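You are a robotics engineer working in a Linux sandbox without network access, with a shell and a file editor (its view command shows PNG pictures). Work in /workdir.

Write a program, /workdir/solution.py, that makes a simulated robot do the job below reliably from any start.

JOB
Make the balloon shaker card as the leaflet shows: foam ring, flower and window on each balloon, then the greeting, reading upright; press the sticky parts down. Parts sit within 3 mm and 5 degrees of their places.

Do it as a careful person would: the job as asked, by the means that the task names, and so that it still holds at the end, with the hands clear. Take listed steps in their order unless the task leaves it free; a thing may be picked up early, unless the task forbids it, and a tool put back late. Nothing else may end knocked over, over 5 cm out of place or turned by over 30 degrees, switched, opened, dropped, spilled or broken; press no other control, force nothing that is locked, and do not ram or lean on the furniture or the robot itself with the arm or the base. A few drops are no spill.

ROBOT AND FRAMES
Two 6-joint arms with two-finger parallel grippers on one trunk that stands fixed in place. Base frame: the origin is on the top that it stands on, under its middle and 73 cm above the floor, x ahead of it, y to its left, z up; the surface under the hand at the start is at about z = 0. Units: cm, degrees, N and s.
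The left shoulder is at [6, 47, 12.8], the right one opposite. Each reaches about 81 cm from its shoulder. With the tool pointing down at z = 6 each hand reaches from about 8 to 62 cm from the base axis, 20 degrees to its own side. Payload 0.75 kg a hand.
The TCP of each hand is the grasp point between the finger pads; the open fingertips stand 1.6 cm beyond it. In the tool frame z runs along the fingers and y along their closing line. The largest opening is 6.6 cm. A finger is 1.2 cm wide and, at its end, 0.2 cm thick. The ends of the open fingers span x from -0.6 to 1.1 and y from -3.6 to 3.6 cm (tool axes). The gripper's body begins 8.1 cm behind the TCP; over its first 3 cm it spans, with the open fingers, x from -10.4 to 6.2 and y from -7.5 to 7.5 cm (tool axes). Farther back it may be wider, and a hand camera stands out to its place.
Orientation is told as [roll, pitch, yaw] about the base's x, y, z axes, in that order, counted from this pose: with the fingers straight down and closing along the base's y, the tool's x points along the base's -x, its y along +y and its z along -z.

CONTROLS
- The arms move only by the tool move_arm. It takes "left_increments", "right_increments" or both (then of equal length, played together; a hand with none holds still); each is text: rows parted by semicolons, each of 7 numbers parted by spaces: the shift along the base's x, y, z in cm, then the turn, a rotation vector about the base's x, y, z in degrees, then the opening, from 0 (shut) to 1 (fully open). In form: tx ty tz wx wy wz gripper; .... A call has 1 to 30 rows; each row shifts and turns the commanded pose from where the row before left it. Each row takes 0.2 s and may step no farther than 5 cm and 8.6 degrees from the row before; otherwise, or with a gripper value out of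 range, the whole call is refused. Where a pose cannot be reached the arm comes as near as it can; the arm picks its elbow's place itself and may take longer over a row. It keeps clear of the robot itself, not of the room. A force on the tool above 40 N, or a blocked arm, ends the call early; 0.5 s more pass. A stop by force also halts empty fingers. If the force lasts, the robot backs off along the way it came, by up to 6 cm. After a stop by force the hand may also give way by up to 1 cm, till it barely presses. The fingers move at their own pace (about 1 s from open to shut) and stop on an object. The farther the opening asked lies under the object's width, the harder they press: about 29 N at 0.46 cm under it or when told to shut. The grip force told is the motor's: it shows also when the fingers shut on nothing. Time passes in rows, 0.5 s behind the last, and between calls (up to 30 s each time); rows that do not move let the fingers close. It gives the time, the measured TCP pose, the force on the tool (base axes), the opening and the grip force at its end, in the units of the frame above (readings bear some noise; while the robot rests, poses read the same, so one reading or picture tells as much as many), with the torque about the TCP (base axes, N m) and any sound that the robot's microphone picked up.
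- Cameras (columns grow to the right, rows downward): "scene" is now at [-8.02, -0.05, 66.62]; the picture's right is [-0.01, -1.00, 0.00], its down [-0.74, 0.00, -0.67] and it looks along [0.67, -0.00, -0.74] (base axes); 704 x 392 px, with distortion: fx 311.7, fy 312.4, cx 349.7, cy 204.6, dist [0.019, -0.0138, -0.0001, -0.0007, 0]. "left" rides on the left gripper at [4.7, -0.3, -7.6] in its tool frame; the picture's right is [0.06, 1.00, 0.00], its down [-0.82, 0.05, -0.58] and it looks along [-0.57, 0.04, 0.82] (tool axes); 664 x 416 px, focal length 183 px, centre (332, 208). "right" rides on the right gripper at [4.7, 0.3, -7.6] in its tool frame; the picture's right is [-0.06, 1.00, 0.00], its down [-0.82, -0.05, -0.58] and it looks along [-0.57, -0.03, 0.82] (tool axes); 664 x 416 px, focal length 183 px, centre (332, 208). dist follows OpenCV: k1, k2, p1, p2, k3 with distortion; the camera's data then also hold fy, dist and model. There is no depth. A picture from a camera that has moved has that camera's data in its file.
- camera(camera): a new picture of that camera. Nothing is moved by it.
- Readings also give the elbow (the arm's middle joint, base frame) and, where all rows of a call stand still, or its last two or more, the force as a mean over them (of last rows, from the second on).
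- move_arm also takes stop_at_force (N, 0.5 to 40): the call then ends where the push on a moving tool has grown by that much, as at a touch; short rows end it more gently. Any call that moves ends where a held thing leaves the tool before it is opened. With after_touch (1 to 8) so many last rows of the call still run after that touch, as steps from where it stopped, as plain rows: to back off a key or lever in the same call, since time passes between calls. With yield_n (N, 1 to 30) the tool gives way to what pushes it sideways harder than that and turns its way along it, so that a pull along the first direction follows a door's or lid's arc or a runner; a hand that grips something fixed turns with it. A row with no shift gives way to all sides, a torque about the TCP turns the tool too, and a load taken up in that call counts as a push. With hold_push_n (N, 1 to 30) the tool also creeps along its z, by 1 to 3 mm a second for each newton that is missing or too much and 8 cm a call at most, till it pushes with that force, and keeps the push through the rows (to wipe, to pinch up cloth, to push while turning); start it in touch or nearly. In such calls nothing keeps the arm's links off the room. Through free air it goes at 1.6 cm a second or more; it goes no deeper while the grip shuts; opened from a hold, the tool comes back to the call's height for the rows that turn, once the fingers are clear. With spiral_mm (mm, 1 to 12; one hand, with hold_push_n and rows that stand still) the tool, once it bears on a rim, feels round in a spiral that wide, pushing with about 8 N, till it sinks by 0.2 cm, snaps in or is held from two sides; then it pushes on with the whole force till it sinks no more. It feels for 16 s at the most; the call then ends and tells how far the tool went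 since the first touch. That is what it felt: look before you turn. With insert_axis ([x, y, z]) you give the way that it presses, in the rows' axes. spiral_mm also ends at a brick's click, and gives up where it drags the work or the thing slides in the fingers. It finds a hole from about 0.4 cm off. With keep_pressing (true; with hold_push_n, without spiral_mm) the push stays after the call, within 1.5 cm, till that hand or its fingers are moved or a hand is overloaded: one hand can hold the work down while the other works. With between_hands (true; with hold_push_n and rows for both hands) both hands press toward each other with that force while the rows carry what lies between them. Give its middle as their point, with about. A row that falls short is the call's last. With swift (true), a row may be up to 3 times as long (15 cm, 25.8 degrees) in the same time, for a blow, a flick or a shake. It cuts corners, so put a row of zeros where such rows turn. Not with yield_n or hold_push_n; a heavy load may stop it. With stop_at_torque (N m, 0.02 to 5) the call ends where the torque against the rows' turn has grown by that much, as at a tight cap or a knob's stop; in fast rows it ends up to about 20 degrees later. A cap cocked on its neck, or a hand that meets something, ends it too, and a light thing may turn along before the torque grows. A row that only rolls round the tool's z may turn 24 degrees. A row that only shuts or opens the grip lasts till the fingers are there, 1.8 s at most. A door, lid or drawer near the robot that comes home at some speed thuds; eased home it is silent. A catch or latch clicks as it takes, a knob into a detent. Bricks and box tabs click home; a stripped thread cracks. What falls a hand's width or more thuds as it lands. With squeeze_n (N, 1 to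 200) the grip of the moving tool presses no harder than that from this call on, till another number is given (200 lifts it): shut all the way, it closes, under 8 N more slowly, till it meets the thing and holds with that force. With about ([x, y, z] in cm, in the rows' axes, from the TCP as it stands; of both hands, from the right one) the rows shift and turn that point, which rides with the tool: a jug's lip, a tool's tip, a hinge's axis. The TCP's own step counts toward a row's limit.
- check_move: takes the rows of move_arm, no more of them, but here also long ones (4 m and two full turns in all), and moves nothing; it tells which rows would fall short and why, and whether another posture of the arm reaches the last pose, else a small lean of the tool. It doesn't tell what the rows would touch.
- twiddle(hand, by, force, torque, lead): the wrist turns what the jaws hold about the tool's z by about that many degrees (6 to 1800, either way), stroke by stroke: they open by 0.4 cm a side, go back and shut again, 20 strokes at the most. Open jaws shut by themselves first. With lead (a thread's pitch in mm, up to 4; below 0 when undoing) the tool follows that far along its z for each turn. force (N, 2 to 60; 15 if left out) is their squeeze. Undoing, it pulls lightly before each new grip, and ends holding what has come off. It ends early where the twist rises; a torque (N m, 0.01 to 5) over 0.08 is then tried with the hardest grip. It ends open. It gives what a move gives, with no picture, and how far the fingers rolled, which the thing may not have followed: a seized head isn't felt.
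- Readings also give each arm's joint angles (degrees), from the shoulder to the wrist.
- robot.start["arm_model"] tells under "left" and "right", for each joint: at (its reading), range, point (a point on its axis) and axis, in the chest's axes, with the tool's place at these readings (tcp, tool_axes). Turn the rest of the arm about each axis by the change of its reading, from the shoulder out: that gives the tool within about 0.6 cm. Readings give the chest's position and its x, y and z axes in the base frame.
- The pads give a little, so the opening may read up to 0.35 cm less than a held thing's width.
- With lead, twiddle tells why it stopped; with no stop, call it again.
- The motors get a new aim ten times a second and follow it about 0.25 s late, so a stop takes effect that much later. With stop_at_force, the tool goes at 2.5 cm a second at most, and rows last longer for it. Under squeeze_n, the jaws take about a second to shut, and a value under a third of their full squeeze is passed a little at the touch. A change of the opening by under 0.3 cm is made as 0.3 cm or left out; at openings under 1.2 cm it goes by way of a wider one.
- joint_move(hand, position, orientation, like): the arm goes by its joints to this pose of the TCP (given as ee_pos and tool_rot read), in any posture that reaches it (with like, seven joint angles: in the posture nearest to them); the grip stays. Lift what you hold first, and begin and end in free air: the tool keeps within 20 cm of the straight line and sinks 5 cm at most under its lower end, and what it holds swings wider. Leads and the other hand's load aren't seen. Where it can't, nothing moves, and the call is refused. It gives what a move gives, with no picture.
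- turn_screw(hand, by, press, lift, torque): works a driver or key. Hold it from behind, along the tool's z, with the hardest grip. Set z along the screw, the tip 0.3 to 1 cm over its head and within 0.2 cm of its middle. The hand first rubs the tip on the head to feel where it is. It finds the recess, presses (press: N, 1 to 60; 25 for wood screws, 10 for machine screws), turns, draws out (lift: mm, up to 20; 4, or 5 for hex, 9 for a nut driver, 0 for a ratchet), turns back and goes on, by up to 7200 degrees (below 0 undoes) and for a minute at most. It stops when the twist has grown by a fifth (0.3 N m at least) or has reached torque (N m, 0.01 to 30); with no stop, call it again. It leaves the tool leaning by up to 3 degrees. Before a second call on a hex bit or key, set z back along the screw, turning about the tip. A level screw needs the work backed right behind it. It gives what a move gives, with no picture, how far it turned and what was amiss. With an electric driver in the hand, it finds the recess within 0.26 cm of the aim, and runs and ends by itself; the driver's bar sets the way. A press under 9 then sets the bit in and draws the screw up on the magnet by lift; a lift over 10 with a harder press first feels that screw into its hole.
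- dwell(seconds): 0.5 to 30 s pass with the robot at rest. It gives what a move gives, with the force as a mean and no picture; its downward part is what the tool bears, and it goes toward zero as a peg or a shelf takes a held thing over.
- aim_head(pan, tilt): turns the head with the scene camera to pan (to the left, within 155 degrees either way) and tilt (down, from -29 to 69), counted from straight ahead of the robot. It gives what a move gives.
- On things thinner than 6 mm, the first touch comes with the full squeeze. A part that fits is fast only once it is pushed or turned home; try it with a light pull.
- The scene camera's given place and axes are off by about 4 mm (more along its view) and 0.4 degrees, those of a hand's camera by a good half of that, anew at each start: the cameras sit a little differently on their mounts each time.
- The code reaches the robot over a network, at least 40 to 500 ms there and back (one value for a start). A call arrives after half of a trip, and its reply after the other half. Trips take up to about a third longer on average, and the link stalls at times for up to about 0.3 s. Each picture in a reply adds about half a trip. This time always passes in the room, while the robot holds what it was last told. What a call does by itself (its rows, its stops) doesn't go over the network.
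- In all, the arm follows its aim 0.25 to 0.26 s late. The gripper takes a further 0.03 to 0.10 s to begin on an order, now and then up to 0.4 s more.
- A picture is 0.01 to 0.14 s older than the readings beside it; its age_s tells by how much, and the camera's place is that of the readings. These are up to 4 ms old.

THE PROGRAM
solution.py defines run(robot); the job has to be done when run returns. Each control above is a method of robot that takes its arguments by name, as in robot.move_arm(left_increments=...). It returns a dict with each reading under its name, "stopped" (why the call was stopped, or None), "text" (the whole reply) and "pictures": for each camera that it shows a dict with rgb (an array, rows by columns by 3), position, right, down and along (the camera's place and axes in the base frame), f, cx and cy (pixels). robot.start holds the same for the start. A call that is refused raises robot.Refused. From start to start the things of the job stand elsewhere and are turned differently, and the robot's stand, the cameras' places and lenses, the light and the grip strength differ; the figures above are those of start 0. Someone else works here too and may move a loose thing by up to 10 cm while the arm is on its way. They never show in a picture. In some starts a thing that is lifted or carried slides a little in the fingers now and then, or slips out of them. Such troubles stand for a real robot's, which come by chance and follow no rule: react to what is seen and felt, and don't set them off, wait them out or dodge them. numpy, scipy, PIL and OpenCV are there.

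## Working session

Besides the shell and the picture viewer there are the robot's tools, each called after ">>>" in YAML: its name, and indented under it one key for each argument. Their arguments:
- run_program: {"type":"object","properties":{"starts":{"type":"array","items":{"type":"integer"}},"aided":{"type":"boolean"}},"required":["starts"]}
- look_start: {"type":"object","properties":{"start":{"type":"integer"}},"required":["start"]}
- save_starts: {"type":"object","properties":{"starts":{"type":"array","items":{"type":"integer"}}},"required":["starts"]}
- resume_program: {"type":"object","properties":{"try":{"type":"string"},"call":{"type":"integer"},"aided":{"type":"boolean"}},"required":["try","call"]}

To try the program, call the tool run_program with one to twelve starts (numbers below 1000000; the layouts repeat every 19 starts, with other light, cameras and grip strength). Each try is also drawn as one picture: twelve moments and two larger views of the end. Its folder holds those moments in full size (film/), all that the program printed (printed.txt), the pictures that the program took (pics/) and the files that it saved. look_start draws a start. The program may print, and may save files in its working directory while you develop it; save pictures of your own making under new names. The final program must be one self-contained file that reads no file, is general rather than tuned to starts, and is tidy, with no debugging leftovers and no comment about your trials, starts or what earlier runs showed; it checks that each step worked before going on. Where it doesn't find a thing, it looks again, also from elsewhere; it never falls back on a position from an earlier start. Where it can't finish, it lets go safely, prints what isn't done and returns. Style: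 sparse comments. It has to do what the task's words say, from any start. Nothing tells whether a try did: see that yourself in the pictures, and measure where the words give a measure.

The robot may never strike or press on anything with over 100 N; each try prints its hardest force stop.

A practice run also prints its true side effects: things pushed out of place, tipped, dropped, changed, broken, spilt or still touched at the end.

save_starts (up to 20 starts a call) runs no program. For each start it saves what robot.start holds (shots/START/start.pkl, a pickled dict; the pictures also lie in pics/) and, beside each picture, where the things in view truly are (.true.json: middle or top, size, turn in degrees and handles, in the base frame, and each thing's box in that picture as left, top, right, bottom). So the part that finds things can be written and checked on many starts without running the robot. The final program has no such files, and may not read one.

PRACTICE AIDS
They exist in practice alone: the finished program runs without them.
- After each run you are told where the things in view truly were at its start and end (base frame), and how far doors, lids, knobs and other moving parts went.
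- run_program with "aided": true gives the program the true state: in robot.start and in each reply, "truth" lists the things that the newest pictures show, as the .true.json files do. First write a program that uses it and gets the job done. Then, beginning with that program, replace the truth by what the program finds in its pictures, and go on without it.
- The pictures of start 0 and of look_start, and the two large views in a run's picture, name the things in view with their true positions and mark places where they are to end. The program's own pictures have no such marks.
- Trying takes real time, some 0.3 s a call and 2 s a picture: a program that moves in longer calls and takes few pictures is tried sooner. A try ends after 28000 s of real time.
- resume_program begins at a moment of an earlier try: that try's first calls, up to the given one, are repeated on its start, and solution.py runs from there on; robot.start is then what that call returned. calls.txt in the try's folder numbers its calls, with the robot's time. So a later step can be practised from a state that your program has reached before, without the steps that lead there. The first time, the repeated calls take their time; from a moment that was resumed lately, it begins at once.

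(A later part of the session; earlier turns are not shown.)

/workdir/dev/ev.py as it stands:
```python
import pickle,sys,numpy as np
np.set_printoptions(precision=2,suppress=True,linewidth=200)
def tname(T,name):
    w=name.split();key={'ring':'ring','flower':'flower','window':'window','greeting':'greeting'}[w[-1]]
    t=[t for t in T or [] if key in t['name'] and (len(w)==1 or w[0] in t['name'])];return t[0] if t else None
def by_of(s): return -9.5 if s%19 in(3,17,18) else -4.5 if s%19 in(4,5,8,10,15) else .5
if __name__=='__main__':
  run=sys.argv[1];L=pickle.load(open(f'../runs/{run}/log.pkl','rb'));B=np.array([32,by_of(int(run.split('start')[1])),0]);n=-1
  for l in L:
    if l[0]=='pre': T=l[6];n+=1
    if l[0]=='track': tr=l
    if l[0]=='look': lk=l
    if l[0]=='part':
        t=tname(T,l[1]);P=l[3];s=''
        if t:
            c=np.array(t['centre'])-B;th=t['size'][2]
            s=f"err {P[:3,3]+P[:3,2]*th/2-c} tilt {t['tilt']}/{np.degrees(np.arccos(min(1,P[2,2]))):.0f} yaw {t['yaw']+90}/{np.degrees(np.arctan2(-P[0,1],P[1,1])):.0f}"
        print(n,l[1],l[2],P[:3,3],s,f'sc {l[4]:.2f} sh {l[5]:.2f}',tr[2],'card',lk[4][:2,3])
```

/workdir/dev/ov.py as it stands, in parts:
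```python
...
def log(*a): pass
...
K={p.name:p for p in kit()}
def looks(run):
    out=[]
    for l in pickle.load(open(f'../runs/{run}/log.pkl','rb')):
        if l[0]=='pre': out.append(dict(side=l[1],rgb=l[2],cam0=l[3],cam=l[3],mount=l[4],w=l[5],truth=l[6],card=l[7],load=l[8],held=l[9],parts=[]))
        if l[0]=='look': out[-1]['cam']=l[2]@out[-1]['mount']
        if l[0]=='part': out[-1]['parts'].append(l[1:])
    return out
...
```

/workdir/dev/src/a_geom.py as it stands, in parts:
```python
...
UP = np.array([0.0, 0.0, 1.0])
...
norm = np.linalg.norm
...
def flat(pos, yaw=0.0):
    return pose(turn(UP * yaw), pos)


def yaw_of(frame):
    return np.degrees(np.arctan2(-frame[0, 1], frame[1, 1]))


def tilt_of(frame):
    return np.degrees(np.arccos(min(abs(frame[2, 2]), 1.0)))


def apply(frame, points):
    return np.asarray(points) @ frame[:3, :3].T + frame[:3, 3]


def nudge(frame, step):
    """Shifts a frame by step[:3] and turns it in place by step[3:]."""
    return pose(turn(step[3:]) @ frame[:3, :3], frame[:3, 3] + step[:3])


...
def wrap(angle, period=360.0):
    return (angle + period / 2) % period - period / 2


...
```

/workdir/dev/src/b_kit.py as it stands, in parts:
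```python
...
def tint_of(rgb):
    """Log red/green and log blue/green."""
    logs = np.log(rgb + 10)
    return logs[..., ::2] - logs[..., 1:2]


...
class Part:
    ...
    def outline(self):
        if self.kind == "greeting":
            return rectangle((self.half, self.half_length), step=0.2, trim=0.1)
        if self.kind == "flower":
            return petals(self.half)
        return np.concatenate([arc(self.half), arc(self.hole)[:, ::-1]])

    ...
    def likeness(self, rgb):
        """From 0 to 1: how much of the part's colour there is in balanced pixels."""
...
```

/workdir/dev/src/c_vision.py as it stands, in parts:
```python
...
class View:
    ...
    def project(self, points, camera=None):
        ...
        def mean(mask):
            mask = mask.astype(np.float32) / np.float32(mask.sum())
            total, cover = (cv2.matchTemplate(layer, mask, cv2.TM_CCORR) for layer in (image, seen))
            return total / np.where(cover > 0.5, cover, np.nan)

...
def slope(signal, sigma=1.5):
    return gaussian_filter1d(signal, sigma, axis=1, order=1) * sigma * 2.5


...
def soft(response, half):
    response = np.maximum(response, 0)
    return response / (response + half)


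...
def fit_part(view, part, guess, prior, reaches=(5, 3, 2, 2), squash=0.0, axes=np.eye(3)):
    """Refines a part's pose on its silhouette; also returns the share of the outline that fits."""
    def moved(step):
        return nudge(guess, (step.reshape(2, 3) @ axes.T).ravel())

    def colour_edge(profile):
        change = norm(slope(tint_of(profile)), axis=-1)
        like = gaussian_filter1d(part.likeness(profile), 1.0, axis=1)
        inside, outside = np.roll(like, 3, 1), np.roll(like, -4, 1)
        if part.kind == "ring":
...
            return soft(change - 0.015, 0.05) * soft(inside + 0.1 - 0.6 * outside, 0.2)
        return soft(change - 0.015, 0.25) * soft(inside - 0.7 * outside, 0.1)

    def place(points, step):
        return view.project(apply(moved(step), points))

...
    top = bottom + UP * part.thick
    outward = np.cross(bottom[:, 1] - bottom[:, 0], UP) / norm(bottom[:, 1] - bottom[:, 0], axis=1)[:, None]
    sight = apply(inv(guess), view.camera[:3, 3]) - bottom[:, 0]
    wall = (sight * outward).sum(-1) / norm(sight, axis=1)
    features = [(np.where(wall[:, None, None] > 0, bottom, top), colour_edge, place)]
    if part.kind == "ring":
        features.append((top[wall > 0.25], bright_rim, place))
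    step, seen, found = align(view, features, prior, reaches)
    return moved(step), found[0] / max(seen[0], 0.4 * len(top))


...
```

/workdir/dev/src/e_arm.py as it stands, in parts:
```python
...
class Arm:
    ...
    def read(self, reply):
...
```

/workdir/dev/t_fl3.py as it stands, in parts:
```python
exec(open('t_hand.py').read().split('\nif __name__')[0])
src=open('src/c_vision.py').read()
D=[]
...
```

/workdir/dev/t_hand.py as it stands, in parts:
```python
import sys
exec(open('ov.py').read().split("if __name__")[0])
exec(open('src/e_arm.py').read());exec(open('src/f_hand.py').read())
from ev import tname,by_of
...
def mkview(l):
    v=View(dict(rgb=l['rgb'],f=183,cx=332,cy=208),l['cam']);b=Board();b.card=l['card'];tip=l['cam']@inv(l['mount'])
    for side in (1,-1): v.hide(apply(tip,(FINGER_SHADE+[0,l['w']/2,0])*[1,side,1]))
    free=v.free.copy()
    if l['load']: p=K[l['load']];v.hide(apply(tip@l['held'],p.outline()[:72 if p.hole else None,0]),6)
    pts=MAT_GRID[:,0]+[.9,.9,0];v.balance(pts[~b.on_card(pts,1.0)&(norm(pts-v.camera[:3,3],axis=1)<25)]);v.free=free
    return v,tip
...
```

```bash
cd /workdir/dev; python - <<'E'
def sub(f,a,b,c=1):
    s=open(f).read(); assert a in s,(f,a); open(f,'w').write(s.replace(a,b,c))
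s=open('src/c_vision.py').read()
a=s.index('    def colour_edge');b=s.index('    def place(points, step):\n        return view.project(apply(moved')
print(s[a:b])
new='''    def colour_edge(profile):
        grey = profile.mean(-1)
        change = norm(slope(profile - 0.7 * grey[..., None]), axis=-1) / (gaussian_filter1d(grey, 6, axis=1) + 10)
        like = gaussian_filter1d(part.likeness(profile), 1.0, axis=1)
        inside, outside = np.roll(like, 3, 1), np.roll(like, -4, 1)
        if part.kind == "ring":
            return soft(change - 0.015, 0.05) * soft(inside + 0.1 - 0.6 * outside, 0.2)
        return soft(change - 0.015, 0.3) * soft(inside - 0.7 * outside, 0.03)

'''
s=s[:a]+new+s[b:]
s=s.replace('''    bottom = part.outline() * [1 + squash / 2, 1 - squash, 1]
    top = bottom + UP * part.thick
''','''    heights = (0.14, 0.2) if part.kind == "flower" else (0, part.thick)
    bottom, top = (part.outline() * [1 + squash / 2, 1 - squash, 1] + UP * z for z in heights)
''')
open('src/c_vision.py','w').write(s)
E
cat > t_ring.py <<'E'
exec(open('t_hand.py').read().split('\nif __name__')[0])
src=open('src/c_vision.py').read()
D=[]
for run in sys.argv[1:]:
  B=np.array([32,by_of(int(run.split('start')[1])),0])
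  for i,l in enumerate(looks(run)):
    for name,kind,P,sc,sh in l['parts']:
        if 'ring' in name: 
            t=tname(l['truth'],name)
            if not t: continue
            c=np.array(t['centre'])-B
            if kind=='lie': c[2]-=.05
            D.append((l,K[name],*mkview(l),c,kind,P,t['tilt'],norm(P[:3,3]-c)<1))
old='return soft(change - 0.015, 0.05) * soft(inside + 0.1 - 0.6 * outside, 0.2)'
for tag,new in (('old','return soft(norm(slope(tint_of(profile)),axis=-1)+.15*np.abs(slope(np.log(grey+10)))-.015,.05)*soft(inside + 0.1 - 0.6 * outside, 0.2)'),('A',old),('B','return soft(change - 0.015, 0.1) * soft(inside - 0.7 * outside, 0.03)'),('C','return soft(change - 0.015, 0.3) * soft(inside - 0.7 * outside, 0.03)'),('D','return soft(change - 0.015, 0.08) * soft(inside + 0.03 - 0.6 * outside, 0.08)'),('E','return soft(change - 0.01, 0.05) * soft(inside - 0.5 * outside, 0.05)')):
    exec(src.replace(old,new))
    R={}
    for l,p,v,tip,c,kind,P,tl,ok in D:
        ax=flat((0,0,0),yaw_of(tip))[:3,:3]
        if kind=='held': F,share=fit_part(v,p,tip@l['held'],[.3,.1,.15,1.5,5,5 if p.period else .01],(8,5,3,2,2),max(1-(l['w']+.05)/2/p.half,0),ax)
        else: F,share=fit_part(v,p,nudge(P,np.r_[.1,-.1,0,0,0,0]),[.3,.3,.01,.01,.01,5])
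        R.setdefault((ok,kind),[]).append([*(ax.T@(F[:3,3]+F[:3,2]*p.thick/2-c)),share,tilt_of(F)-tl])
    for k,r in R.items(): print(tag,k[1],k[0],*((np.mean(r,0),np.std(r,0)[:3],np.abs(r)[:,:2].max().round(2),np.min(r,0)[3].round(2)) if k[0] else (np.max(r,0)[3].round(2),)))
E
python t_ring.py 015_start6 015_start3 016_start6 016_start7 017_start6 017_start7 018_start6 018_start7 | sort -k2,3 -s
```

```text
    def colour_edge(profile):
        change = norm(slope(tint_of(profile)), axis=-1)
        like = gaussian_filter1d(part.likeness(profile), 1.0, axis=1)
        inside, outside = np.roll(like, 3, 1), np.roll(like, -4, 1)
        if part.kind == "ring":
            change += 0.15 * np.abs(slope(np.log(profile.mean(-1) + 10)))
            return soft(change - 0.015, 0.05) * soft(inside + 0.1 - 0.6 * outside, 0.2)
        return soft(change - 0.015, 0.25) * soft(inside - 0.7 * outside, 0.1)


old held False 0.24
A held False 0.24
B held False 0.24
C held False 0.12
D held False 0.23
E held False 0.24
old held True [-0.   -0.01  0.    0.73  0.44] [0.04 0.04 0.05] 0.09 0.36
A held True [-0.01 -0.01  0.    0.7   0.31] [0.04 0.04 0.05] 0.09 0.41
B held True [-0.01 -0.01  0.01  0.71  0.34] [0.04 0.04 0.05] 0.09 0.39
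C held True [-0.01 -0.    0.01  0.63  0.25] [0.04 0.04 0.05] 0.09 0.31
D held True [-0.01 -0.01  0.    0.7   0.32] [0.04 0.04 0.05] 0.08 0.39
E held True [-0.01 -0.01  0.    0.71  0.36] [0.04 0.04 0.05] 0.09 0.45
old lie False 0.22
A lie False 0.22
B lie False 0.17
C lie False 0.15
D lie False 0.18
E lie False 0.2
old lie True [ 0.01 -0.01  0.    0.64  0.  ] [0.02 0.03 0.  ] 0.08 0.34
A lie True [ 0.01 -0.01  0.    0.59  0.  ] [0.02 0.03 0.  ] 0.09 0.33
B lie True [ 0.01 -0.01  0.    0.63  0.  ] [0.02 0.02 0.  ] 0.08 0.39
C lie True [ 0.01 -0.01  0.    0.6   0.  ] [0.02 0.02 0.  ] 0.09 0.35
D lie True [ 0.01 -0.01  0.    0.62  0.  ] [0.02 0.02 0.  ] 0.08 0.37
E lie True [ 0.01 -0.01  0.    0.61  0.  ] [0.02 0.03 0.  ] 0.08 0.34
```

```bash
cd /workdir/dev; python - <<'E'
def sub(f,a,b,c=1):
    s=open(f).read(); assert a in s,(f,a); open(f,'w').write(s.replace(a,b,c))
sub('src/c_vision.py','''        inside, outside = np.roll(like, 3, 1), np.roll(like, -4, 1)
        if part.kind == "ring":
            return soft(change - 0.015, 0.05) * soft(inside + 0.1 - 0.6 * outside, 0.2)
        return soft(change - 0.015, 0.3) * soft(inside - 0.7 * outside, 0.03)
''','''        return soft(change - 0.015, 0.12) * soft(np.roll(like, 3, 1) - 0.6 * np.roll(like, -4, 1), 0.03)
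''')
E
python t_hand.py 018_start7 018_start6 | awk '{for(i=1;i<=NF;i++) if($i=="sh" && $(i+1)<0.6) print}'; cat src/[a-z]_*.py > ../solution.py
```

```text
018_start7 7 large ring lie err [-0.03 -0.   -0.05] tilt 0 0 yaw -4.0 -0.1 sc 0.41 sh 0.57 tint [ 0.11 -0.07] 162.0
018_start7 8 large ring lie err [-0.01 -0.06 -0.05] tilt 0 0 yaw -4.0 -0.0 sc 0.26 sh 0.58 tint [ 0.11 -0.09] 120.0
018_start7 13 medium ring held err [-0.06 -0.03  0.06] tilt 1 2 yaw 1.0 68.6 sc 0.00 sh 0.48 tint [ 0.1  -0.04] 239.0
018_start7 15 medium ring lie err [-0.01 -0.01 -0.05] tilt 0 0 yaw 0.0 0.0 sc 0.41 sh 0.50 tint [ 0.12 -0.04] 269.0
018_start7 16 medium ring lie err [-0.01 -0.07 -0.05] tilt 0 0 yaw 0.0 -0.1 sc 0.46 sh 0.50 tint [ 0.11 -0.07] 165.0
018_start7 17 medium ring lie err [ 0.01 -0.04 -0.05] tilt 0 0 yaw 0.0 -0.0 sc 0.29 sh 0.52 tint [ 0.11 -0.09] 130.0
018_start7 23 small ring lie err [-0.06 -0.04 -0.05] tilt 0 0 yaw 0.0 -0.1 sc 0.37 sh 0.55 tint [ 0.11 -0.08] 154.0
018_start7 24 small ring lie err [-0.03  0.01 -0.05] tilt 0 0 yaw 0.0 -0.0 sc 0.49 sh 0.38 tint [ 0.11 -0.06] 206.0
018_start7 25 small ring lie err [ 0.04  0.04 -0.05] tilt 0 0 yaw 0.0 -0.1 sc 0.42 sh 0.42 tint [ 0.11 -0.06] 211.0
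018_start6 8 large ring lie err [ 0.03 -0.05 -0.04] tilt 0 0 yaw 0.0 -0.0 sc 0.21 sh 0.57 tint [ 0.11 -0.1 ] 116.0
018_start6 13 medium ring held err [-0.04 -0.01  0.02] tilt 0 2 yaw 0.0 67.6 sc 0.00 sh 0.38 tint [ 0.1  -0.04] 241.0
018_start6 14 medium ring held err [-0.01  0.04  0.01] tilt 1 1 yaw 0.0 67.7 sc 0.00 sh 0.55 tint [ 0.1  -0.04] 235.0
018_start6 15 medium ring lie err [-0.05  0.03 -0.05] tilt 0 0 yaw 0.0 -0.0 sc 0.44 sh 0.56 tint [ 0.12 -0.04] 280.0
018_start6 16 medium ring lie err [-0.05 -0.01 -0.05] tilt 0 0 yaw 0.0 -0.1 sc 0.46 sh 0.52 tint [ 0.11 -0.07] 166.0
018_start6 17 medium ring lie err [ 0.01 -0.02 -0.05] tilt 0 0 yaw 0.0 -0.0 sc 0.30 sh 0.51 tint [ 0.11 -0.09] 134.0
018_start6 19 small ring lie err [ 0.02 -0.03 -0.05] tilt 0 0 yaw 0.0 0.0 sc 0.55 sh 0.58 tint [ 0.11 -0.07] 165.0
018_start6 23 small ring lie err [-0.   -0.02 -0.05] tilt 0 0 yaw 0.0 -0.0 sc 0.36 sh 0.55 tint [ 0.11 -0.08] 143.0
018_start6 24 small ring lie err [ 0.01  0.01 -0.05] tilt 0 0 yaw 0.0 0.0 sc 0.49 sh 0.43 tint [ 0.11 -0.06] 200.0
018_start6 25 small ring lie err [ 0.04 -0.02 -0.05] tilt 0 0 yaw 0.0 -0.0 sc 0.45 sh 0.58 tint [ 0.11 -0.06] 214.0
018_start6 26 gold flower lie err [ 0.06  0.01 -0.05] tilt 0 0 yaw 0.0 0.2 sc 0.73 sh 0.58 tint [ 0.34 -1.22] 60.0
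```

>>> run_program:
  starts: [3,8,9,10,11,12]
  aided: true

```text
start 3: the program ran to its end; ended at 871 s after 397 calls; force stops 0; side effects: none; picture: runs/019_start3/film.png
truly, at the start (base frame, cm): large sticky foam ring middle [33.5, 5.5, 2.9], turned -90.0 degrees; gold flower charm middle [25.5, 21.0, 2.8], turned -90.0 degrees; pink balloon window middle [33.5, -33.0, 2.7], turned -90.0 degrees; medium sticky foam ring middle [25.5, -24.5, 2.9], turned -90.0 degrees; purple flower charm middle [33.5, -40.0, 2.8], turned -90.0 degrees; teal balloon window middle [33.5, 14.0, 2.7], turned -90.0 degrees; small sticky foam ring middle [25.5, 13.0, 2.9], turned -90.0 degrees; red flower charm middle [33.5, 21.0, 2.8], turned -90.0 degrees; orange balloon window middle [33.5, -24.5, 2.7], turned -90.0 degrees; blue greeting strip middle [25.5, -35.7, 2.8], turned -90.0 degrees; yellow t-shirt middle [33.5, 41.6, 2.8], its own corners (two of the hem, then the upper outer ends) [[39.8, 39.8, 0.2], [36.9, 48.5, 0.2], [33.9, 51.2, 0.1], [37.9, 33.4, 0.1]], the middle of its top edge [23.5, 43.7, 0.2], 21% lying open; printed balloon card middle [29.2, -9.5, 1.8], turned -90.0 degrees; shaker card board middle [32.0, -9.5, 1.4], turned -90.0 degrees; die sandwich leaflet middle [60.8, 78.6, 13.3], turned -90.0 degrees; shaker card leaflet middle [59.2, -4.3, 13.3], turned -93.0 degrees
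truly, at the end (base frame, cm): large sticky foam ring middle [31.3, -4.1, 2.1], turned -91.0 degrees; gold flower charm middle [31.1, -4.1, 2.0], turned -90.0 degrees; pink balloon window middle [31.2, -4.1, 2.4], turned -89.0 degrees; medium sticky foam ring middle [32.1, -10.2, 2.1], turned -90.0 degrees; purple flower charm middle [32.2, -10.1, 2.0], turned -90.0 degrees; teal balloon window middle [32.1, -10.2, 2.4], turned -95.0 degrees; small sticky foam ring middle [30.8, -15.3, 2.1], turned -90.0 degrees; red flower charm middle [30.8, -15.4, 2.0], turned -90.0 degrees; orange balloon window middle [30.6, -15.4, 2.4], turned -90.0 degrees; blue greeting strip middle [25.0, -9.5, 2.0], turned -90.0 degrees; yellow t-shirt middle [33.5, 41.6, 2.8], its own corners (two of the hem, then the upper outer ends) [[39.8, 39.8, 0.2], [36.9, 48.5, 0.2], [33.9, 51.2, 0.1], [37.9, 33.4, 0.1]], the middle of its top edge [23.5, 43.7, 0.2], 21% lying open; printed balloon card middle [29.2, -9.5, 1.8], turned -90.0 degrees; shaker card board middle [32.0, -9.5, 1.4], turned -90.0 degrees

start 8: the program ran to its end; ended at 798 s after 372 calls; force stops 0; side effects: none; picture: runs/019_start8/film.png
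truly, at the start (base frame, cm): large sticky foam ring middle [33.5, 10.5, 2.9], turned -90.0 degrees; gold flower charm middle [25.5, 26.0, 2.8], turned -90.0 degrees; pink balloon window middle [33.5, -28.0, 2.7], turned -90.0 degrees; medium sticky foam ring middle [25.5, -19.5, 2.9], turned -90.0 degrees; purple flower charm middle [33.5, -35.0, 2.8], turned -90.0 degrees; teal balloon window middle [33.5, 19.0, 2.7], turned -90.0 degrees; small sticky foam ring middle [25.5, 18.0, 2.9], turned -90.0 degrees; red flower charm middle [33.5, 26.0, 2.8], turned -90.0 degrees; orange balloon window middle [33.5, -19.5, 2.7], turned -90.0 degrees; blue greeting strip middle [25.5, -30.7, 2.8], turned -90.0 degrees; printed balloon card middle [29.2, -4.5, 1.8], turned -90.0 degrees; shaker card board middle [32.0, -4.5, 1.4], turned -90.0 degrees; shaker card leaflet middle [59.0, -6.6, 13.3], turned -97.0 degrees
truly, at the end (base frame, cm): large sticky foam ring middle [31.2, 0.8, 2.1], turned -90.0 degrees; gold flower charm middle [31.2, 0.7, 2.0], turned -90.0 degrees; pink balloon window middle [31.2, 0.9, 2.4], turned -89.0 degrees; medium sticky foam ring middle [32.2, -5.3, 2.1], turned -90.0 degrees; purple flower charm middle [32.1, -5.3, 2.0], turned -90.0 degrees; teal balloon window middle [32.1, -5.2, 2.4], turned -95.0 degrees; small sticky foam ring middle [30.8, -10.6, 2.1], turned -93.0 degrees; red flower charm middle [30.7, -10.2, 2.0], turned -89.0 degrees; orange balloon window middle [30.7, -10.3, 2.4], turned -89.0 degrees; blue greeting strip middle [25.0, -8.4, 2.0], turned -91.0 degrees; printed balloon card middle [29.2, -4.5, 1.8], turned -90.0 degrees; shaker card board middle [32.0, -4.5, 1.4], turned -90.0 degrees; yellow t-shirt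 middle [33.5, 46.6, 2.8], its own corners (two of the hem, then the upper outer ends) [[39.8, 44.8, 0.2], [36.9, 53.5, 0.2], [33.9, 56.2, 0.1], [37.9, 38.4, 0.1]], the middle of its top edge [23.5, 48.7, 0.2], 21% lying open; shaker card leaflet middle [59.0, -6.6, 13.3], turned -97.0 degrees
 run
    Job(robot).run()
    ~~~~~~~~~~~~~~^^
  File "solution.py", line 1015, in run
    self.place(part, *self.pick(part))
    ~~~~~~~~~~^^^^^^^^^^^^^^^^^^^^^^^^
  File "solution.py", line 967, in place
    hand.travel(goal())
    ~~~~~~~~~~~^^^^^^^^
  File "solution.py", line 769, in travel
    self.go(at_height(tip, TRAVEL_Z))
    ~~~~~~~^^^^^^^^^^^^^^^^^^^^^^^^^^
  File "solution.py", line 746, in go
    self.inspect()
    ~~~~~~~~~~~~^^
  File "solution.py", line 814, in inspect
    raise Trouble(f"the {part.name} is not in the hand")
<run_path>.Trouble: the greeting is not in the hand

start 9: the program ran to its end; ended at 918 s after 412 calls; force stops 0; side effects: none; picture: runs/019_start9/film.png
truly, at the start (base frame, cm): large sticky foam ring middle [33.5, 15.5, 2.9], turned -90.0 degrees; gold flower charm middle [25.5, 31.0, 2.8], turned -90.0 degrees; pink balloon window middle [33.5, -23.0, 2.7], turned -90.0 degrees; medium sticky foam ring middle [25.5, -14.5, 2.9], turned -90.0 degrees; purple flower charm middle [33.5, -30.0, 2.8], turned -90.0 degrees; teal balloon window middle [33.5, 24.0, 2.7], turned -90.0 degrees; small sticky foam ring middle [25.5, 23.0, 2.9], turned -90.0 degrees; red flower charm middle [33.5, 31.0, 2.8], turned -90.0 degrees; orange balloon window middle [33.5, -14.5, 2.7], turned -90.0 degrees; blue greeting strip middle [25.5, -25.7, 2.8], turned -90.0 degrees; printed balloon card middle [29.2, 0.5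, 1.8], turned -90.0 degrees; shaker card board middle [32.0, 0.5, 1.4], turned -90.0 degrees; shaker card leaflet middle [59.8, 0.6, 13.3], turned -85.0 degrees
truly, at the end (base frame, cm): gold flower charm middle [31.2, 5.8, 2.0], turned -90.0 degrees; pink balloon window middle [31.1, 5.8, 2.4], turned -90.0 degrees; medium sticky foam ring middle [32.1, -0.2, 2.1], turned -90.0 degrees; purple flower charm middle [32.2, -0.2, 2.0], turned -90.0 degrees; teal balloon window middle [32.1, -0.2, 2.4], turned -90.0 degrees; red flower charm middle [30.7, -5.4, 2.0], turned -92.0 degrees; orange balloon window middle [30.6, -5.3, 2.4], turned -89.0 degrees; blue greeting strip middle [24.8, 0.5, 2.0], turned -90.0 degrees; yellow t-shirt middle [33.5, 51.6, 2.8], its own corners (two of the hem, then the upper outer ends) [[39.8, 49.8, 0.2], [36.9, 58.5, 0.2], [33.9, 61.2, 0.1], [37.9, 43.4, 0.1]], the middle of its top edge [23.5, 53.7, 0.2], 21% lying open

start 10: the program ran to its end; ended at 901 s after 397 calls; force stops 0; side effects: none; picture: runs/019_start10/film.png
truly, at the start (base frame, cm): large sticky foam ring middle [33.5, 10.5, 2.9], turned -90.0 degrees; gold flower charm middle [25.5, 26.0, 2.8], turned -90.0 degrees; pink balloon window middle [33.5, -28.0, 2.7], turned -90.0 degrees; medium sticky foam ring middle [25.5, -19.5, 2.9], turned -90.0 degrees; purple flower charm middle [33.5, -35.0, 2.8], turned -90.0 degrees; teal balloon window middle [33.5, 19.0, 2.7], turned -90.0 degrees; small sticky foam ring middle [25.5, 18.0, 2.9], turned -90.0 degrees; red flower charm middle [33.5, 26.0, 2.8], turned -90.0 degrees; orange balloon window middle [33.5, -19.5, 2.7], turned -90.0 degrees; blue greeting strip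 middle [25.5, -30.7, 2.8], turned -90.0 degrees; printed balloon card middle [29.2, -4.5, 1.8], turned -90.0 degrees; shaker card board middle [32.0, -4.5, 1.4], turned -90.0 degrees; shaker card leaflet middle [60.1, 2.3, 13.3], turned -93.0 degrees
truly, at the end (base frame, cm): large sticky foam ring middle [31.2, 0.8, 2.1], turned -90.0 degrees; gold flower charm middle [31.2, 1.0, 2.0], turned -90.0 degrees; pink balloon window middle [31.1, 0.8, 2.4], turned -90.0 degrees; medium sticky foam ring middle [32.1, -5.3, 2.1], turned -90.0 degrees; purple flower charm middle [32.1, -5.2, 2.0], turned -95.0 degrees; teal balloon window middle [32.1, -5.3, 2.4], turned -91.0 degrees; small sticky foam ring middle [30.7, -10.4, 2.1], turned -91.0 degrees; red flower charm middle [30.7, -10.2, 2.0], turned -91.0 degrees; orange balloon window middle [30.7, -10.3, 2.4], turned -90.0 degrees; blue greeting strip middle [24.8, -4.5, 2.0], turned -91.0 degrees; yellow t-shirt middle [33.5, 46.6, 2.8], its own corners (two of the hem, then the upper outer ends) [[39.8, 44.8, 0.2], [36.9, 53.5, 0.2], [33.9, 56.2, 0.1], [37.9, 38.4, 0.1]], the middle of its top edge [23.5, 48.7, 0.2], 21% lying open; printed balloon card middle [29.2, -4.5, 1.8], turned -90.0 degrees; shaker card board middle [32.0, -4.5, 1.4], turned -90.0 degrees

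start 11: the program ran to its end; ended at 966 s after 427 calls; force stops 0; side effects: none; picture: runs/019_start11/film.png
truly, at the start (base frame, cm): large sticky foam ring middle [33.5, 15.5, 2.9], turned -90.0 degrees; gold flower charm middle [25.5, 31.0, 2.8], turned -90.0 degrees; pink balloon window middle [33.5, -23.0, 2.7], turned -90.0 degrees; medium sticky foam ring middle [25.5, -14.5, 2.9], turned -90.0 degrees; purple flower charm middle [33.5, -30.0, 2.8], turned -90.0 degrees; teal balloon window middle [33.5, 24.0, 2.7], turned -90.0 degrees; small sticky foam ring middle [25.5, 23.0, 2.9], turned -90.0 degrees; red flower charm middle [33.5, 31.0, 2.8], turned -90.0 degrees; orange balloon window middle [33.5, -14.5, 2.7], turned -90.0 degrees; blue greeting strip middle [25.5, -25.7, 2.8], turned -90.0 degrees; printed balloon card middle [29.2, 0.5, 1.8], turned -90.0 degrees; shaker card board middle [32.0, 0.5, 1.4], turned -90.0 degrees; shaker card leaflet middle [59.3, -5.4, 13.3], turned -95.0 degrees
truly, at the end (base frame, cm): large sticky foam ring middle [31.2, 5.9, 2.1], turned -90.0 degrees; gold flower charm middle [31.2, 6.0, 2.0], turned -90.0 degrees; pink balloon window middle [31.2, 5.8, 2.4], turned -90.0 degrees; medium sticky foam ring middle [32.1, -0.1, 2.1], turned -90.0 degrees; purple flower charm middle [32.0, -0.1, 2.0], turned -90.0 degrees; teal balloon window middle [32.2, -0.2, 2.4], turned -90.0 degrees; small sticky foam ring middle [30.6, -5.3, 2.1], turned -90.0 degrees; red flower charm middle [30.6, -5.2, 2.0], turned -90.0 degrees; orange balloon window middle [30.7, -5.2, 2.4], turned -90.0 degrees; blue greeting strip middle [24.8, 0.5, 2.0], turned -90.0 degrees; yellow t-shirt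 middle [33.5, 51.6, 2.8], its own corners (two of the hem, then the upper outer ends) [[39.8, 49.8, 0.2], [36.9, 58.5, 0.2], [33.9, 61.2, 0.1], [37.9, 43.4, 0.1]], the middle of its top edge [23.5, 53.7, 0.2], 21% lying open

start 12: the program ran to its end; ended at 1090 s after 416 calls; force stops 0; side effects: none; picture: runs/019_start12/film.png
truly, at the start (base frame, cm): large sticky foam ring middle [33.5, 15.5, 2.9], turned -90.0 degrees; gold flower charm middle [25.5, 31.0, 2.8], turned -90.0 degrees; pink balloon window middle [33.5, -23.0, 2.7], turned -90.0 degrees; medium sticky foam ring middle [25.5, -14.5, 2.9], turned -90.0 degrees; purple flower charm middle [33.5, -30.0, 2.8], turned -90.0 degrees; teal balloon window middle [33.5, 24.0, 2.7], turned -90.0 degrees; small sticky foam ring middle [25.5, 23.0, 2.9], turned -90.0 degrees; red flower charm middle [33.5, 31.0, 2.8], turned -90.0 degrees; orange balloon window middle [33.5, -14.5, 2.7], turned -90.0 degrees; blue greeting strip middle [25.5, -25.7, 2.8], turned -90.0 degrees; printed balloon card middle [29.2, 0.5, 1.8], turned -90.0 degrees; shaker card board middle [32.0, 0.5, 1.4], turned -90.0 degrees; shaker card leaflet middle [59.0, -10.2, 13.3], turned -85.0 degrees
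truly, at the end (base frame, cm): large sticky foam ring middle [31.1, 5.7, 2.1], turned -91.0 degrees; gold flower charm middle [31.2, 5.8, 2.0], turned -90.0 degrees; pink balloon window middle [31.2, 5.7, 2.4], turned -90.0 degrees; medium sticky foam ring middle [32.1, -0.2, 2.1], turned -90.0 degrees; purple flower charm middle [32.1, -0.3, 2.0], turned -90.0 degrees; teal balloon window middle [32.1, -0.2, 2.4], turned -90.0 degrees; red flower charm middle [30.7, -5.2, 2.0], turned -91.0 degrees; orange balloon window middle [30.6, -5.4, 2.4], turned -90.0 degrees; blue greeting strip middle [24.7, 0.5, 2.0], turned -90.0 degrees; yellow t-shirt middle [33.5, 51.6, 2.8], its own corners (two of the hem, then the upper outer ends) [[39.8, 49.8, 0.2], [36.9, 58.5, 0.2], [33.9, 61.2, 0.1], [37.9, 43.4, 0.1]], the middle of its top edge [23.5, 53.7, 0.2], 21% lying open; shaker card leaflet middle [59.0, -10.2, 13.3], turned -85.0 degrees
```

```bash
cd /workdir/dev; cat > tr.py <<'E'
import pickle,sys,numpy as np
from ev import tname,by_of
def log(*a):pass
exec(open('src/a_geom.py').read())
only=[a for a in sys.argv[1:] if 'start' not in a]
for run in [a for a in sys.argv[1:] if 'start' in a]:
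    L=pickle.load(open(f'../runs/{run}/log.pkl','rb'));B=np.array([32,by_of(int(run.split('start')[1])),0]);n=-1;cur=None;rows={}
    for l in L:
        if l[0]=='pre': T=l[6];n+=1
        if l[0]=='look': tip=l[2]
        if l[0]=='move' and l[3]['stopped'] and cur: rows[cur].append('STOP')
        if l[0]=='part':
            cur=l[1];t=tname(T,cur);P=l[3];r=rows.setdefault(cur,[])
            if not t: r.append('?');continue
            c=np.array(t['centre'])-B
            if l[2]=='held':
                d=flat((0,0,0),yaw_of(tip))[:3,:3].T@(c-tip[:3,3])
                r.append(f"[{n}: x{d[0]:.2f} z{d[2]:.2f} t{t['tilt']} y{t['yaw']+90:.0f}/{wrap(yaw_of(tip),22.5):.0f}"+(f"/{yaw_of(P):.0f}" if 'flower' in cur or 'greet' in cur else '')+']')
            else:
                s=f"({c[0]:.1f},{c[1]:.1f} y{t['yaw']+90:.0f}"+(f"/{yaw_of(P):.0f}" if 'flower' in cur or 'greet' in cur else '')+")"
                if c[2]<2.5 and s not in r: r.append(s)
    print(run)
    for k,r in rows.items():
        if not only or any(o in k for o in only): print(' ',k[:8],*r)
E
python tr.py 019_start3 019_start8 019_start10 018_start7
```

```text
019_start3
  large ri STOP [3: x-0.04 z0.07 t2 y0/0] [4: x-0.06 z0.03 t2 y0/-0] [5: x-0.10 z-0.00 t2 y0/0] [6: x-0.06 z0.07 t2 y0/0] (-0.7,5.4 y-1)
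  medium r [13: x-0.00 z0.25 t0 y0/0] [14: x-0.04 z0.29 t1 y0/0] [15: x-0.04 z0.29 t1 y0/-0] (0.1,-0.7 y0)
  small ri [21: x-0.32 z0.12 t0 y0/0] [22: x-0.39 z0.15 t1 y-1/-1] [23: x-0.37 z0.21 t1 y0/-0] (-1.3,-5.8 y0)
  gold flo [29: x-0.10 z0.12 t1 y1/1/1] [30: x-0.07 z0.02 t1 y0/0/0] [31: x-0.14 z0.15 t0 y0/-0/-0] (-0.8,5.4 y0/0)
  purple f [35: x0.09 z0.17 t0 y0/0/0] [36: x0.05 z0.11 t2 y1/1/0] [37: x0.11 z0.13 t1 y0/0/1] (0.2,-0.7 y0/0)
  red flow [41: x-0.39 z-0.19 t0 y0/0/0] [42: x-0.39 z-0.14 t3 y2/2/2] [43: x-0.35 z-0.17 t1 y0/0/-0] (-1.2,-5.9 y0/0)
  pink win [47: x0.10 z0.18 t0 y0/-0] [48: x0.06 z0.25 t2 y1/0] [49: x0.10 z0.26 t1 y0/-0] (-0.7,5.3 y1) (-0.8,5.3 y1)
  teal win [55: x-0.15 z0.09 t0 y-5/-0] [56: x-0.13 z0.07 t1 y-4/1] [57: x-0.13 z0.11 t0 y-5/0] (0.2,-0.8 y-5)
  orange w [63: x-0.02 z0.30 t0 y1/0] [64: x0.02 z0.23 t1 y0/-0] [65: x0.03 z0.33 t1 y0/-0] (-1.4,-5.9 y0) (-1.4,-6.0 y0)
  greeting [71: x0.01 z0.22 t0 y0/-0/0] [72: x-0.01 z0.31 t2 y0/0/-0] [73: x-0.04 z0.24 t1 y0/-0/-0] (-7.0,0.0 y0/-0)
019_start8
  large ri STOP [3: x-0.06 z0.30 t0 y0/0] [4: x0.03 z0.35 t0 y0/-0] [5: x0.03 z0.36 t1 y0/0] (-0.8,5.3 y0)
  medium r [12: x0.05 z0.09 t0 y0/-0] [13: x0.08 z0.07 t0 y-1/-1] [14: x0.11 z0.08 t1 y0/0] (0.2,-0.7 y0)
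  small ri STOP [20: x-0.38 z-0.04 t0 y-3/0] [21: x-0.38 z-0.03 t0 y-3/0] [22: x-0.36 z-0.05 t2 y-4/-1] [23: x-0.44 z-0.04 t1 y-3/0] (-1.2,-6.0 y-3)
  gold flo [29: x-0.05 z0.08 t0 y0/-0/0] [30: x-0.09 z0.15 t1 y0/-0/-0] [31: x-0.02 z0.19 t1 y0/-0/-0] (-0.8,5.3 y0/0)
  purple f [35: x0.02 z-0.04 t0 y-11/0/-9] [36: x-0.00 z-0.03 t2 y-3/8/-2] [37: x-0.06 z-0.02 t1 y0/11/1] (0.1,-0.8 y0/0)
  red flow [41: x-0.39 z-0.03 t0 y0/1/-0] [42: x-0.33 z-0.02 t2 y0/0/-1] [43: x-0.36 z-0.09 t1 y1/1/0] (-1.3,-5.7 y1/1)
  pink win [47: x-0.01 z0.30 t0 y0/-0] [48: x0.09 z0.28 t2 y-1/-1] [49: x0.00 z0.34 t1 y1/0] (-0.8,5.4 y1)
  teal win [55: x0.16 z0.09 t0 y-5/0] [56: x0.25 z0.18 t1 y-6/-1] [57: x0.24 z0.13 t1 y-5/0] (0.1,-0.7 y-5)
  orange w [63: x0.01 z0.26 t0 y0/-0] [64: x0.06 z0.25 t1 y0/-0] [65: x0.10 z0.28 t0 y0/0] (-1.3,-5.8 y1)
  greeting [71: x-0.06 z0.11 t0 y0/-0/-0] STOP [72: x-3.26 z-3.16 t0 y-1/-1/-2]
019_start10
  large ri STOP [3: x-0.02 z0.40 t0 y0/-0] [4: x0.02 z0.43 t0 y0/-0] [5: x0.06 z0.42 t1 y0/0] (-0.8,5.3 y0)
  medium r [12: x0.03 z0.30 t0 y0/0] [13: x0.09 z0.33 t0 y0/-0] [14: x0.13 z0.33 t1 y0/0] (0.1,-0.7 y0)
  small ri [20: x-0.32 z0.14 t0 y0/0] [21: x-0.27 z0.23 t1 y0/0] [22: x-0.32 z0.17 t0 y0/0] (-1.3,-5.9 y-1)
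  gold flo [28: x-0.02 z0.09 t0 y0/0/0] [29: x-0.05 z0.09 t1 y0/-0/0] [30: x-0.05 z0.10 t1 y0/0/-0] (-0.8,5.5 y0/-1)
  purple f [34: x0.02 z0.12 t0 y0/1/-1] [35: x0.03 z0.08 t1 y1/1/-0] [36: x0.02 z0.03 t1 y-7/1/-3] (0.2,-0.6 y-5/-5)
  red flow [40: x-0.40 z-0.12 t0 y0/0/-1] [41: x-0.39 z-0.12 t1 y0/1/0] [42: x-0.39 z-0.11 t0 y0/0/0] (-1.3,-5.7 y-1/-1)
  pink win [46: x-0.03 z0.23 t0 y0/-0] [47: x-0.04 z0.22 t1 y0/-0] [48: x-0.01 z0.24 t0 y0/-0] (-0.8,5.3 y0)
  teal win [54: x-0.14 z0.18 t0 y0/0] [55: x-0.05 z0.23 t1 y0/0] [56: x-0.12 z0.24 t0 y0/-0] (0.1,-0.7 y-1)
  orange w [62: x0.04 z0.20 t0 y0/0] [63: x0.02 z0.21 t0 y0/-0] [64: x-0.00 z0.22 t1 y0/-0] (-1.3,-5.8 y0)
  greeting [70: x0.00 z0.09 t0 y0/-0/0] [71: x-0.03 z0.12 t2 y0/-1/0] [72: x-0.03 z0.14 t1 y-1/-1/-0] (-7.2,0.0 y-1/-0) (-7.2,0.0 y-1/-1)
018_start7
  large ri STOP [3: x0.05 z0.34 t3 y-4/-1] [4: x0.10 z0.34 t4 y-4/0] [5: x0.13 z0.36 t2 y-3/0] (-0.7,5.3 y-4) (-0.7,5.4 y-4)
  medium r [12: x0.04 z0.29 t0 y0/0] [13: x0.02 z0.24 t1 y1/1] [14: x-0.00 z0.31 t1 y0/-0] (0.2,-0.6 y0)
  small ri [20: x-0.16 z0.27 t0 y0/0] [21: x-0.13 z0.30 t1 y0/-0] [22: x-0.17 z0.28 t1 y0/0] (-1.2,-5.7 y0) (-1.3,-5.8 y0)
  gold flo [28: x0.14 z-0.01 t0 y0/0/-0] [29: x0.11 z0.11 t1 y0/1/0] [30: x0.06 z0.10 t1 y0/0/-0] (-0.9,5.4 y0/-0)
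  purple f [34: x0.12 z0.09 t0 y0/2/2] [35: x0.16 z0.10 t2 y0/1/2] [36: x0.10 z0.15 t1 y-2/-1/-2] (0.1,-0.8 y-1/-1)
  red flow [40: x-0.23 z0.14 t0 y0/-0/-1] [41: x-0.21 z0.19 t1 y1/0/-1] [42: x-0.20 z0.14 t1 y2/1/0] (-1.3,-5.7 y2/2)
  pink win [46: x-0.22 z0.10 t1 y1/-0] [47: x-0.23 z0.16 t2 y2/1] [48: x-0.26 z0.10 t0 y1/-0] (-0.8,5.2 y1) (-0.9,5.3 y1)
  teal win [54: x0.05 z0.23 t0 y0/-0] [55: x0.08 z0.25 t1 y-3/0] [56: x0.05 z0.21 t0 y-4/-0] (0.2,-0.8 y-4)
  orange w [62: x0.07 z0.21 t0 y0/0] [63: x0.20 z0.22 t1 y1/0] [64: x0.14 z0.24 t1 y0/-0] (-1.3,-5.9 y0)
  greeting [70: x-0.07 z0.07 t0 y0/0/1] [71: x-0.07 z0.13 t2 y1/1/1] [72: x-0.07 z0.12 t1 y0/-0/-0] (-7.3,0.0 y0/-0) (-7.3,0.0 y0/0)
```

```bash
cd /workdir/dev; sed -n '/plan small ring/,/PLACED/p' ../runs/019_start8/say.txt; python ev.py 019_start8 | grep "small ring"; sed -n '/plan greeting/,/PLACED/p' ../runs/019_start3/say.txt;  python ev.py 019_start3 | grep "greeting"; grep -h "PLACED\|down" ../runs/019*/say.txt | paste - - | awk '{print}' | sed 's/  */ /g' | awk -F'PLACED' '{split($2,a," "); if (a[length(a)-1]>0.13) print}'
```

```text
plan small ring left -67.50 20
  settle [ 0.16 -0.21  0.   -0.16 -0.12  0.12] 1.06
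  settle [-0.05  0.02  0.    0.3   0.3  -0.4 ] 1.20
  settle [ 0.04  0.08  0.    0.4   0.15 -0.21] 0.03
closed 3.74
  settle [-0.06 -0.18  0.   -0.1   0.14 -0.02] -0.03
  settle [-0.07  0.03  0.    0.2   0.14 -0.1 ] 0.32
  settle [-0.    0.12  0.    0.49 -0.03 -0.08] -0.35
  settle [-0.04  0.04  0.    0.45 -0.2  -0.21] 0.16
  settle [-0.1   0.11  0.    0.57  0.06 -0.28] -0.08
down [-0.1   0.11  0.    0.57  0.06 -0.28] 0.05
PLACED small ring 0.25 0.00
18 small ring lie [-6.5  22.48  2.6 ] err [ 0.   -0.02 -0.05] tilt 0/0 yaw 0.0/0 sc 0.44 sh 0.72 [272  48 117] card [-2.81  0.04]
19 small ring lie [-6.49 22.49  2.6 ] err [ 0.01 -0.01 -0.05] tilt 0/0 yaw 0.0/0 sc 0.34 sh 0.62 [181  22 120] card [-2.81  0.04]
20 small ring held [-6.54 22.54  2.67] err [-0.04  0.03  0.02] tilt 0/2 yaw -3.0/-67 sc 0.00 sh 0.60 [137  12 102] card [-2.81  0.04]
21 small ring held [-6.45 22.52  5.74] err [-0.05  0.01 -0.01] tilt 0/1 yaw -3.0/-67 sc 0.00 sh 0.85 [235  37  99] card [-2.81  0.04]
22 small ring held [-1.71 -5.78  5.45] err [-0.    0.01  0.  ] tilt 2/2 yaw -4.0/-68 sc 0.00 sh 0.85 [180  49  67] card [-2.83  0.02]
23 small ring held [-1.29 -5.88  2.09] err [0.01 0.02 0.04] tilt 1/1 yaw -3.0/-67 sc 0.00 sh 0.71 [96 37 67] card [-2.84  0.01]
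24 small ring lie [-1.22 -6.    1.8 ] err [-0.02 -0.   -0.05] tilt 0/0 yaw -3.0/-0 sc 0.28 sh 0.87 [165  47  82] card [-2.83  0.01]
25 small ring lie [-1.22 -5.99  1.8 ] err [-0.02  0.01 -0.05] tilt 0/0 yaw -3.0/-0 sc 0.49 sh 0.48 [175  16 106] card [-2.83  0.04]
26 small ring lie [-1.2  -6.01  1.8 ] err [ 0.   -0.01 -0.05] tilt 0/0 yaw -3.0/-0 sc 0.46 sh 0.63 [184  15  71] card [-2.81  0.02]
plan greeting right 90 0
upright True
  settle [ 0.09  0.01  0.    0.2  -0.1  -0.01] 1.02
  settle [ 0.02  0.04  0.    0.22 -0.02 -0.14] 0.13
  settle [ 0.07  0.08  0.    0.23 -0.13 -0.44] -0.09
  settle [ 0.05 -0.02  0.    0.17 -0.02  0.16] -0.06
closed 1.78
  settle [ 0.08  0.05  0.    0.01 -0.21  0.06] 0.41
  settle [-0.01  0.09  0.    0.12 -0.07 -0.06] 0.02
  settle [-0.02  0.16  0.    0.25 -0.02  0.05] 0.53
  settle [ 0.05 -0.03  0.   -0.26 -0.22  0.16] 0.52
  settle [ 0.06  0.07  0.    0.03 -0.22  0.04] 0.02
  settle [-0.04 -0.03  0.   -0.16  0.08 -0.06] 0.03
down [-0.04 -0.03  0.   -0.16  0.08 -0.06] 0.16
PLACED greeting 0.16 0.01
69 greeting lie [ -6.48 -26.22   2.6 ] err [ 0.02 -0.02 -0.05] tilt 0/0 yaw 0.0/0 sc 0.70 sh 1.00 [317  34 103] card [-2.78 -0.04]
70 greeting lie [ -6.48 -26.22   2.6 ] err [ 0.02 -0.02 -0.05] tilt 0/0 yaw 0.0/-0 sc 0.67 sh 0.98 [245  14  97] card [-2.78 -0.04]
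71 greeting held [ -6.68 -26.17   5.88] err [ 0.03  0.02 -0.07] tilt 0/1 yaw 0.0/0 sc 0.00 sh 0.93 [241  16  89] card [-2.78 -0.04]
72 greeting held [-7.49 -0.35  5.6 ] err [ 0.01  0.05 -0.25] tilt 2/1 yaw 0.0/-0 sc 0.00 sh 0.76 [170  13  61] card [-2.78 -0.04]
73 greeting held [-7.09 -0.04  2.5 ] err [ 0.01  0.06 -0.05] tilt 1/0 yaw 0.0/-0 sc 0.00 sh 0.89 [90  3 61] card [-2.78 -0.04]
74 greeting lie [-7.02 -0.    1.8 ] err [-0.02 -0.   -0.05] tilt 0/0 yaw 0.0/-0 sc 0.69 sh 0.55 [152  30  77] card [-2.79 -0.03]
75 greeting lie [-6.96  0.03  1.8 ] err [ 0.04  0.03 -0.05] tilt 0/0 yaw 0.0/-0 sc 0.68 sh 0.54 [237  52 113] card [-2.81 -0.03]
76 greeting lie [-6.95  0.02  1.8 ] err [ 0.05  0.02 -0.05] tilt 0/0 yaw 0.0/-0 sc 0.69 sh 0.81 [208  50  77] card [-2.8  -0.02]
down [-0.01 -0.13 0. -0.13 0.33 0.09] 0.03	PLACED gold flower 0.18 0.78
down [-0.01 0.04 0. 0.38 0.27 -0.06] 0.21	PLACED large ring 0.16 0.00
down [-0.01 -0.04 0. -0.2 0.85 0.23] -0.04	PLACED red flower 0.23 0.43
down [-0.04 -0.03 0. -0.16 0.08 -0.06] 0.16	PLACED greeting 0.16 0.01
down [-0.1 0.11 0. 0.57 0.06 -0.28] 0.05	PLACED small ring 0.25 0.00
```

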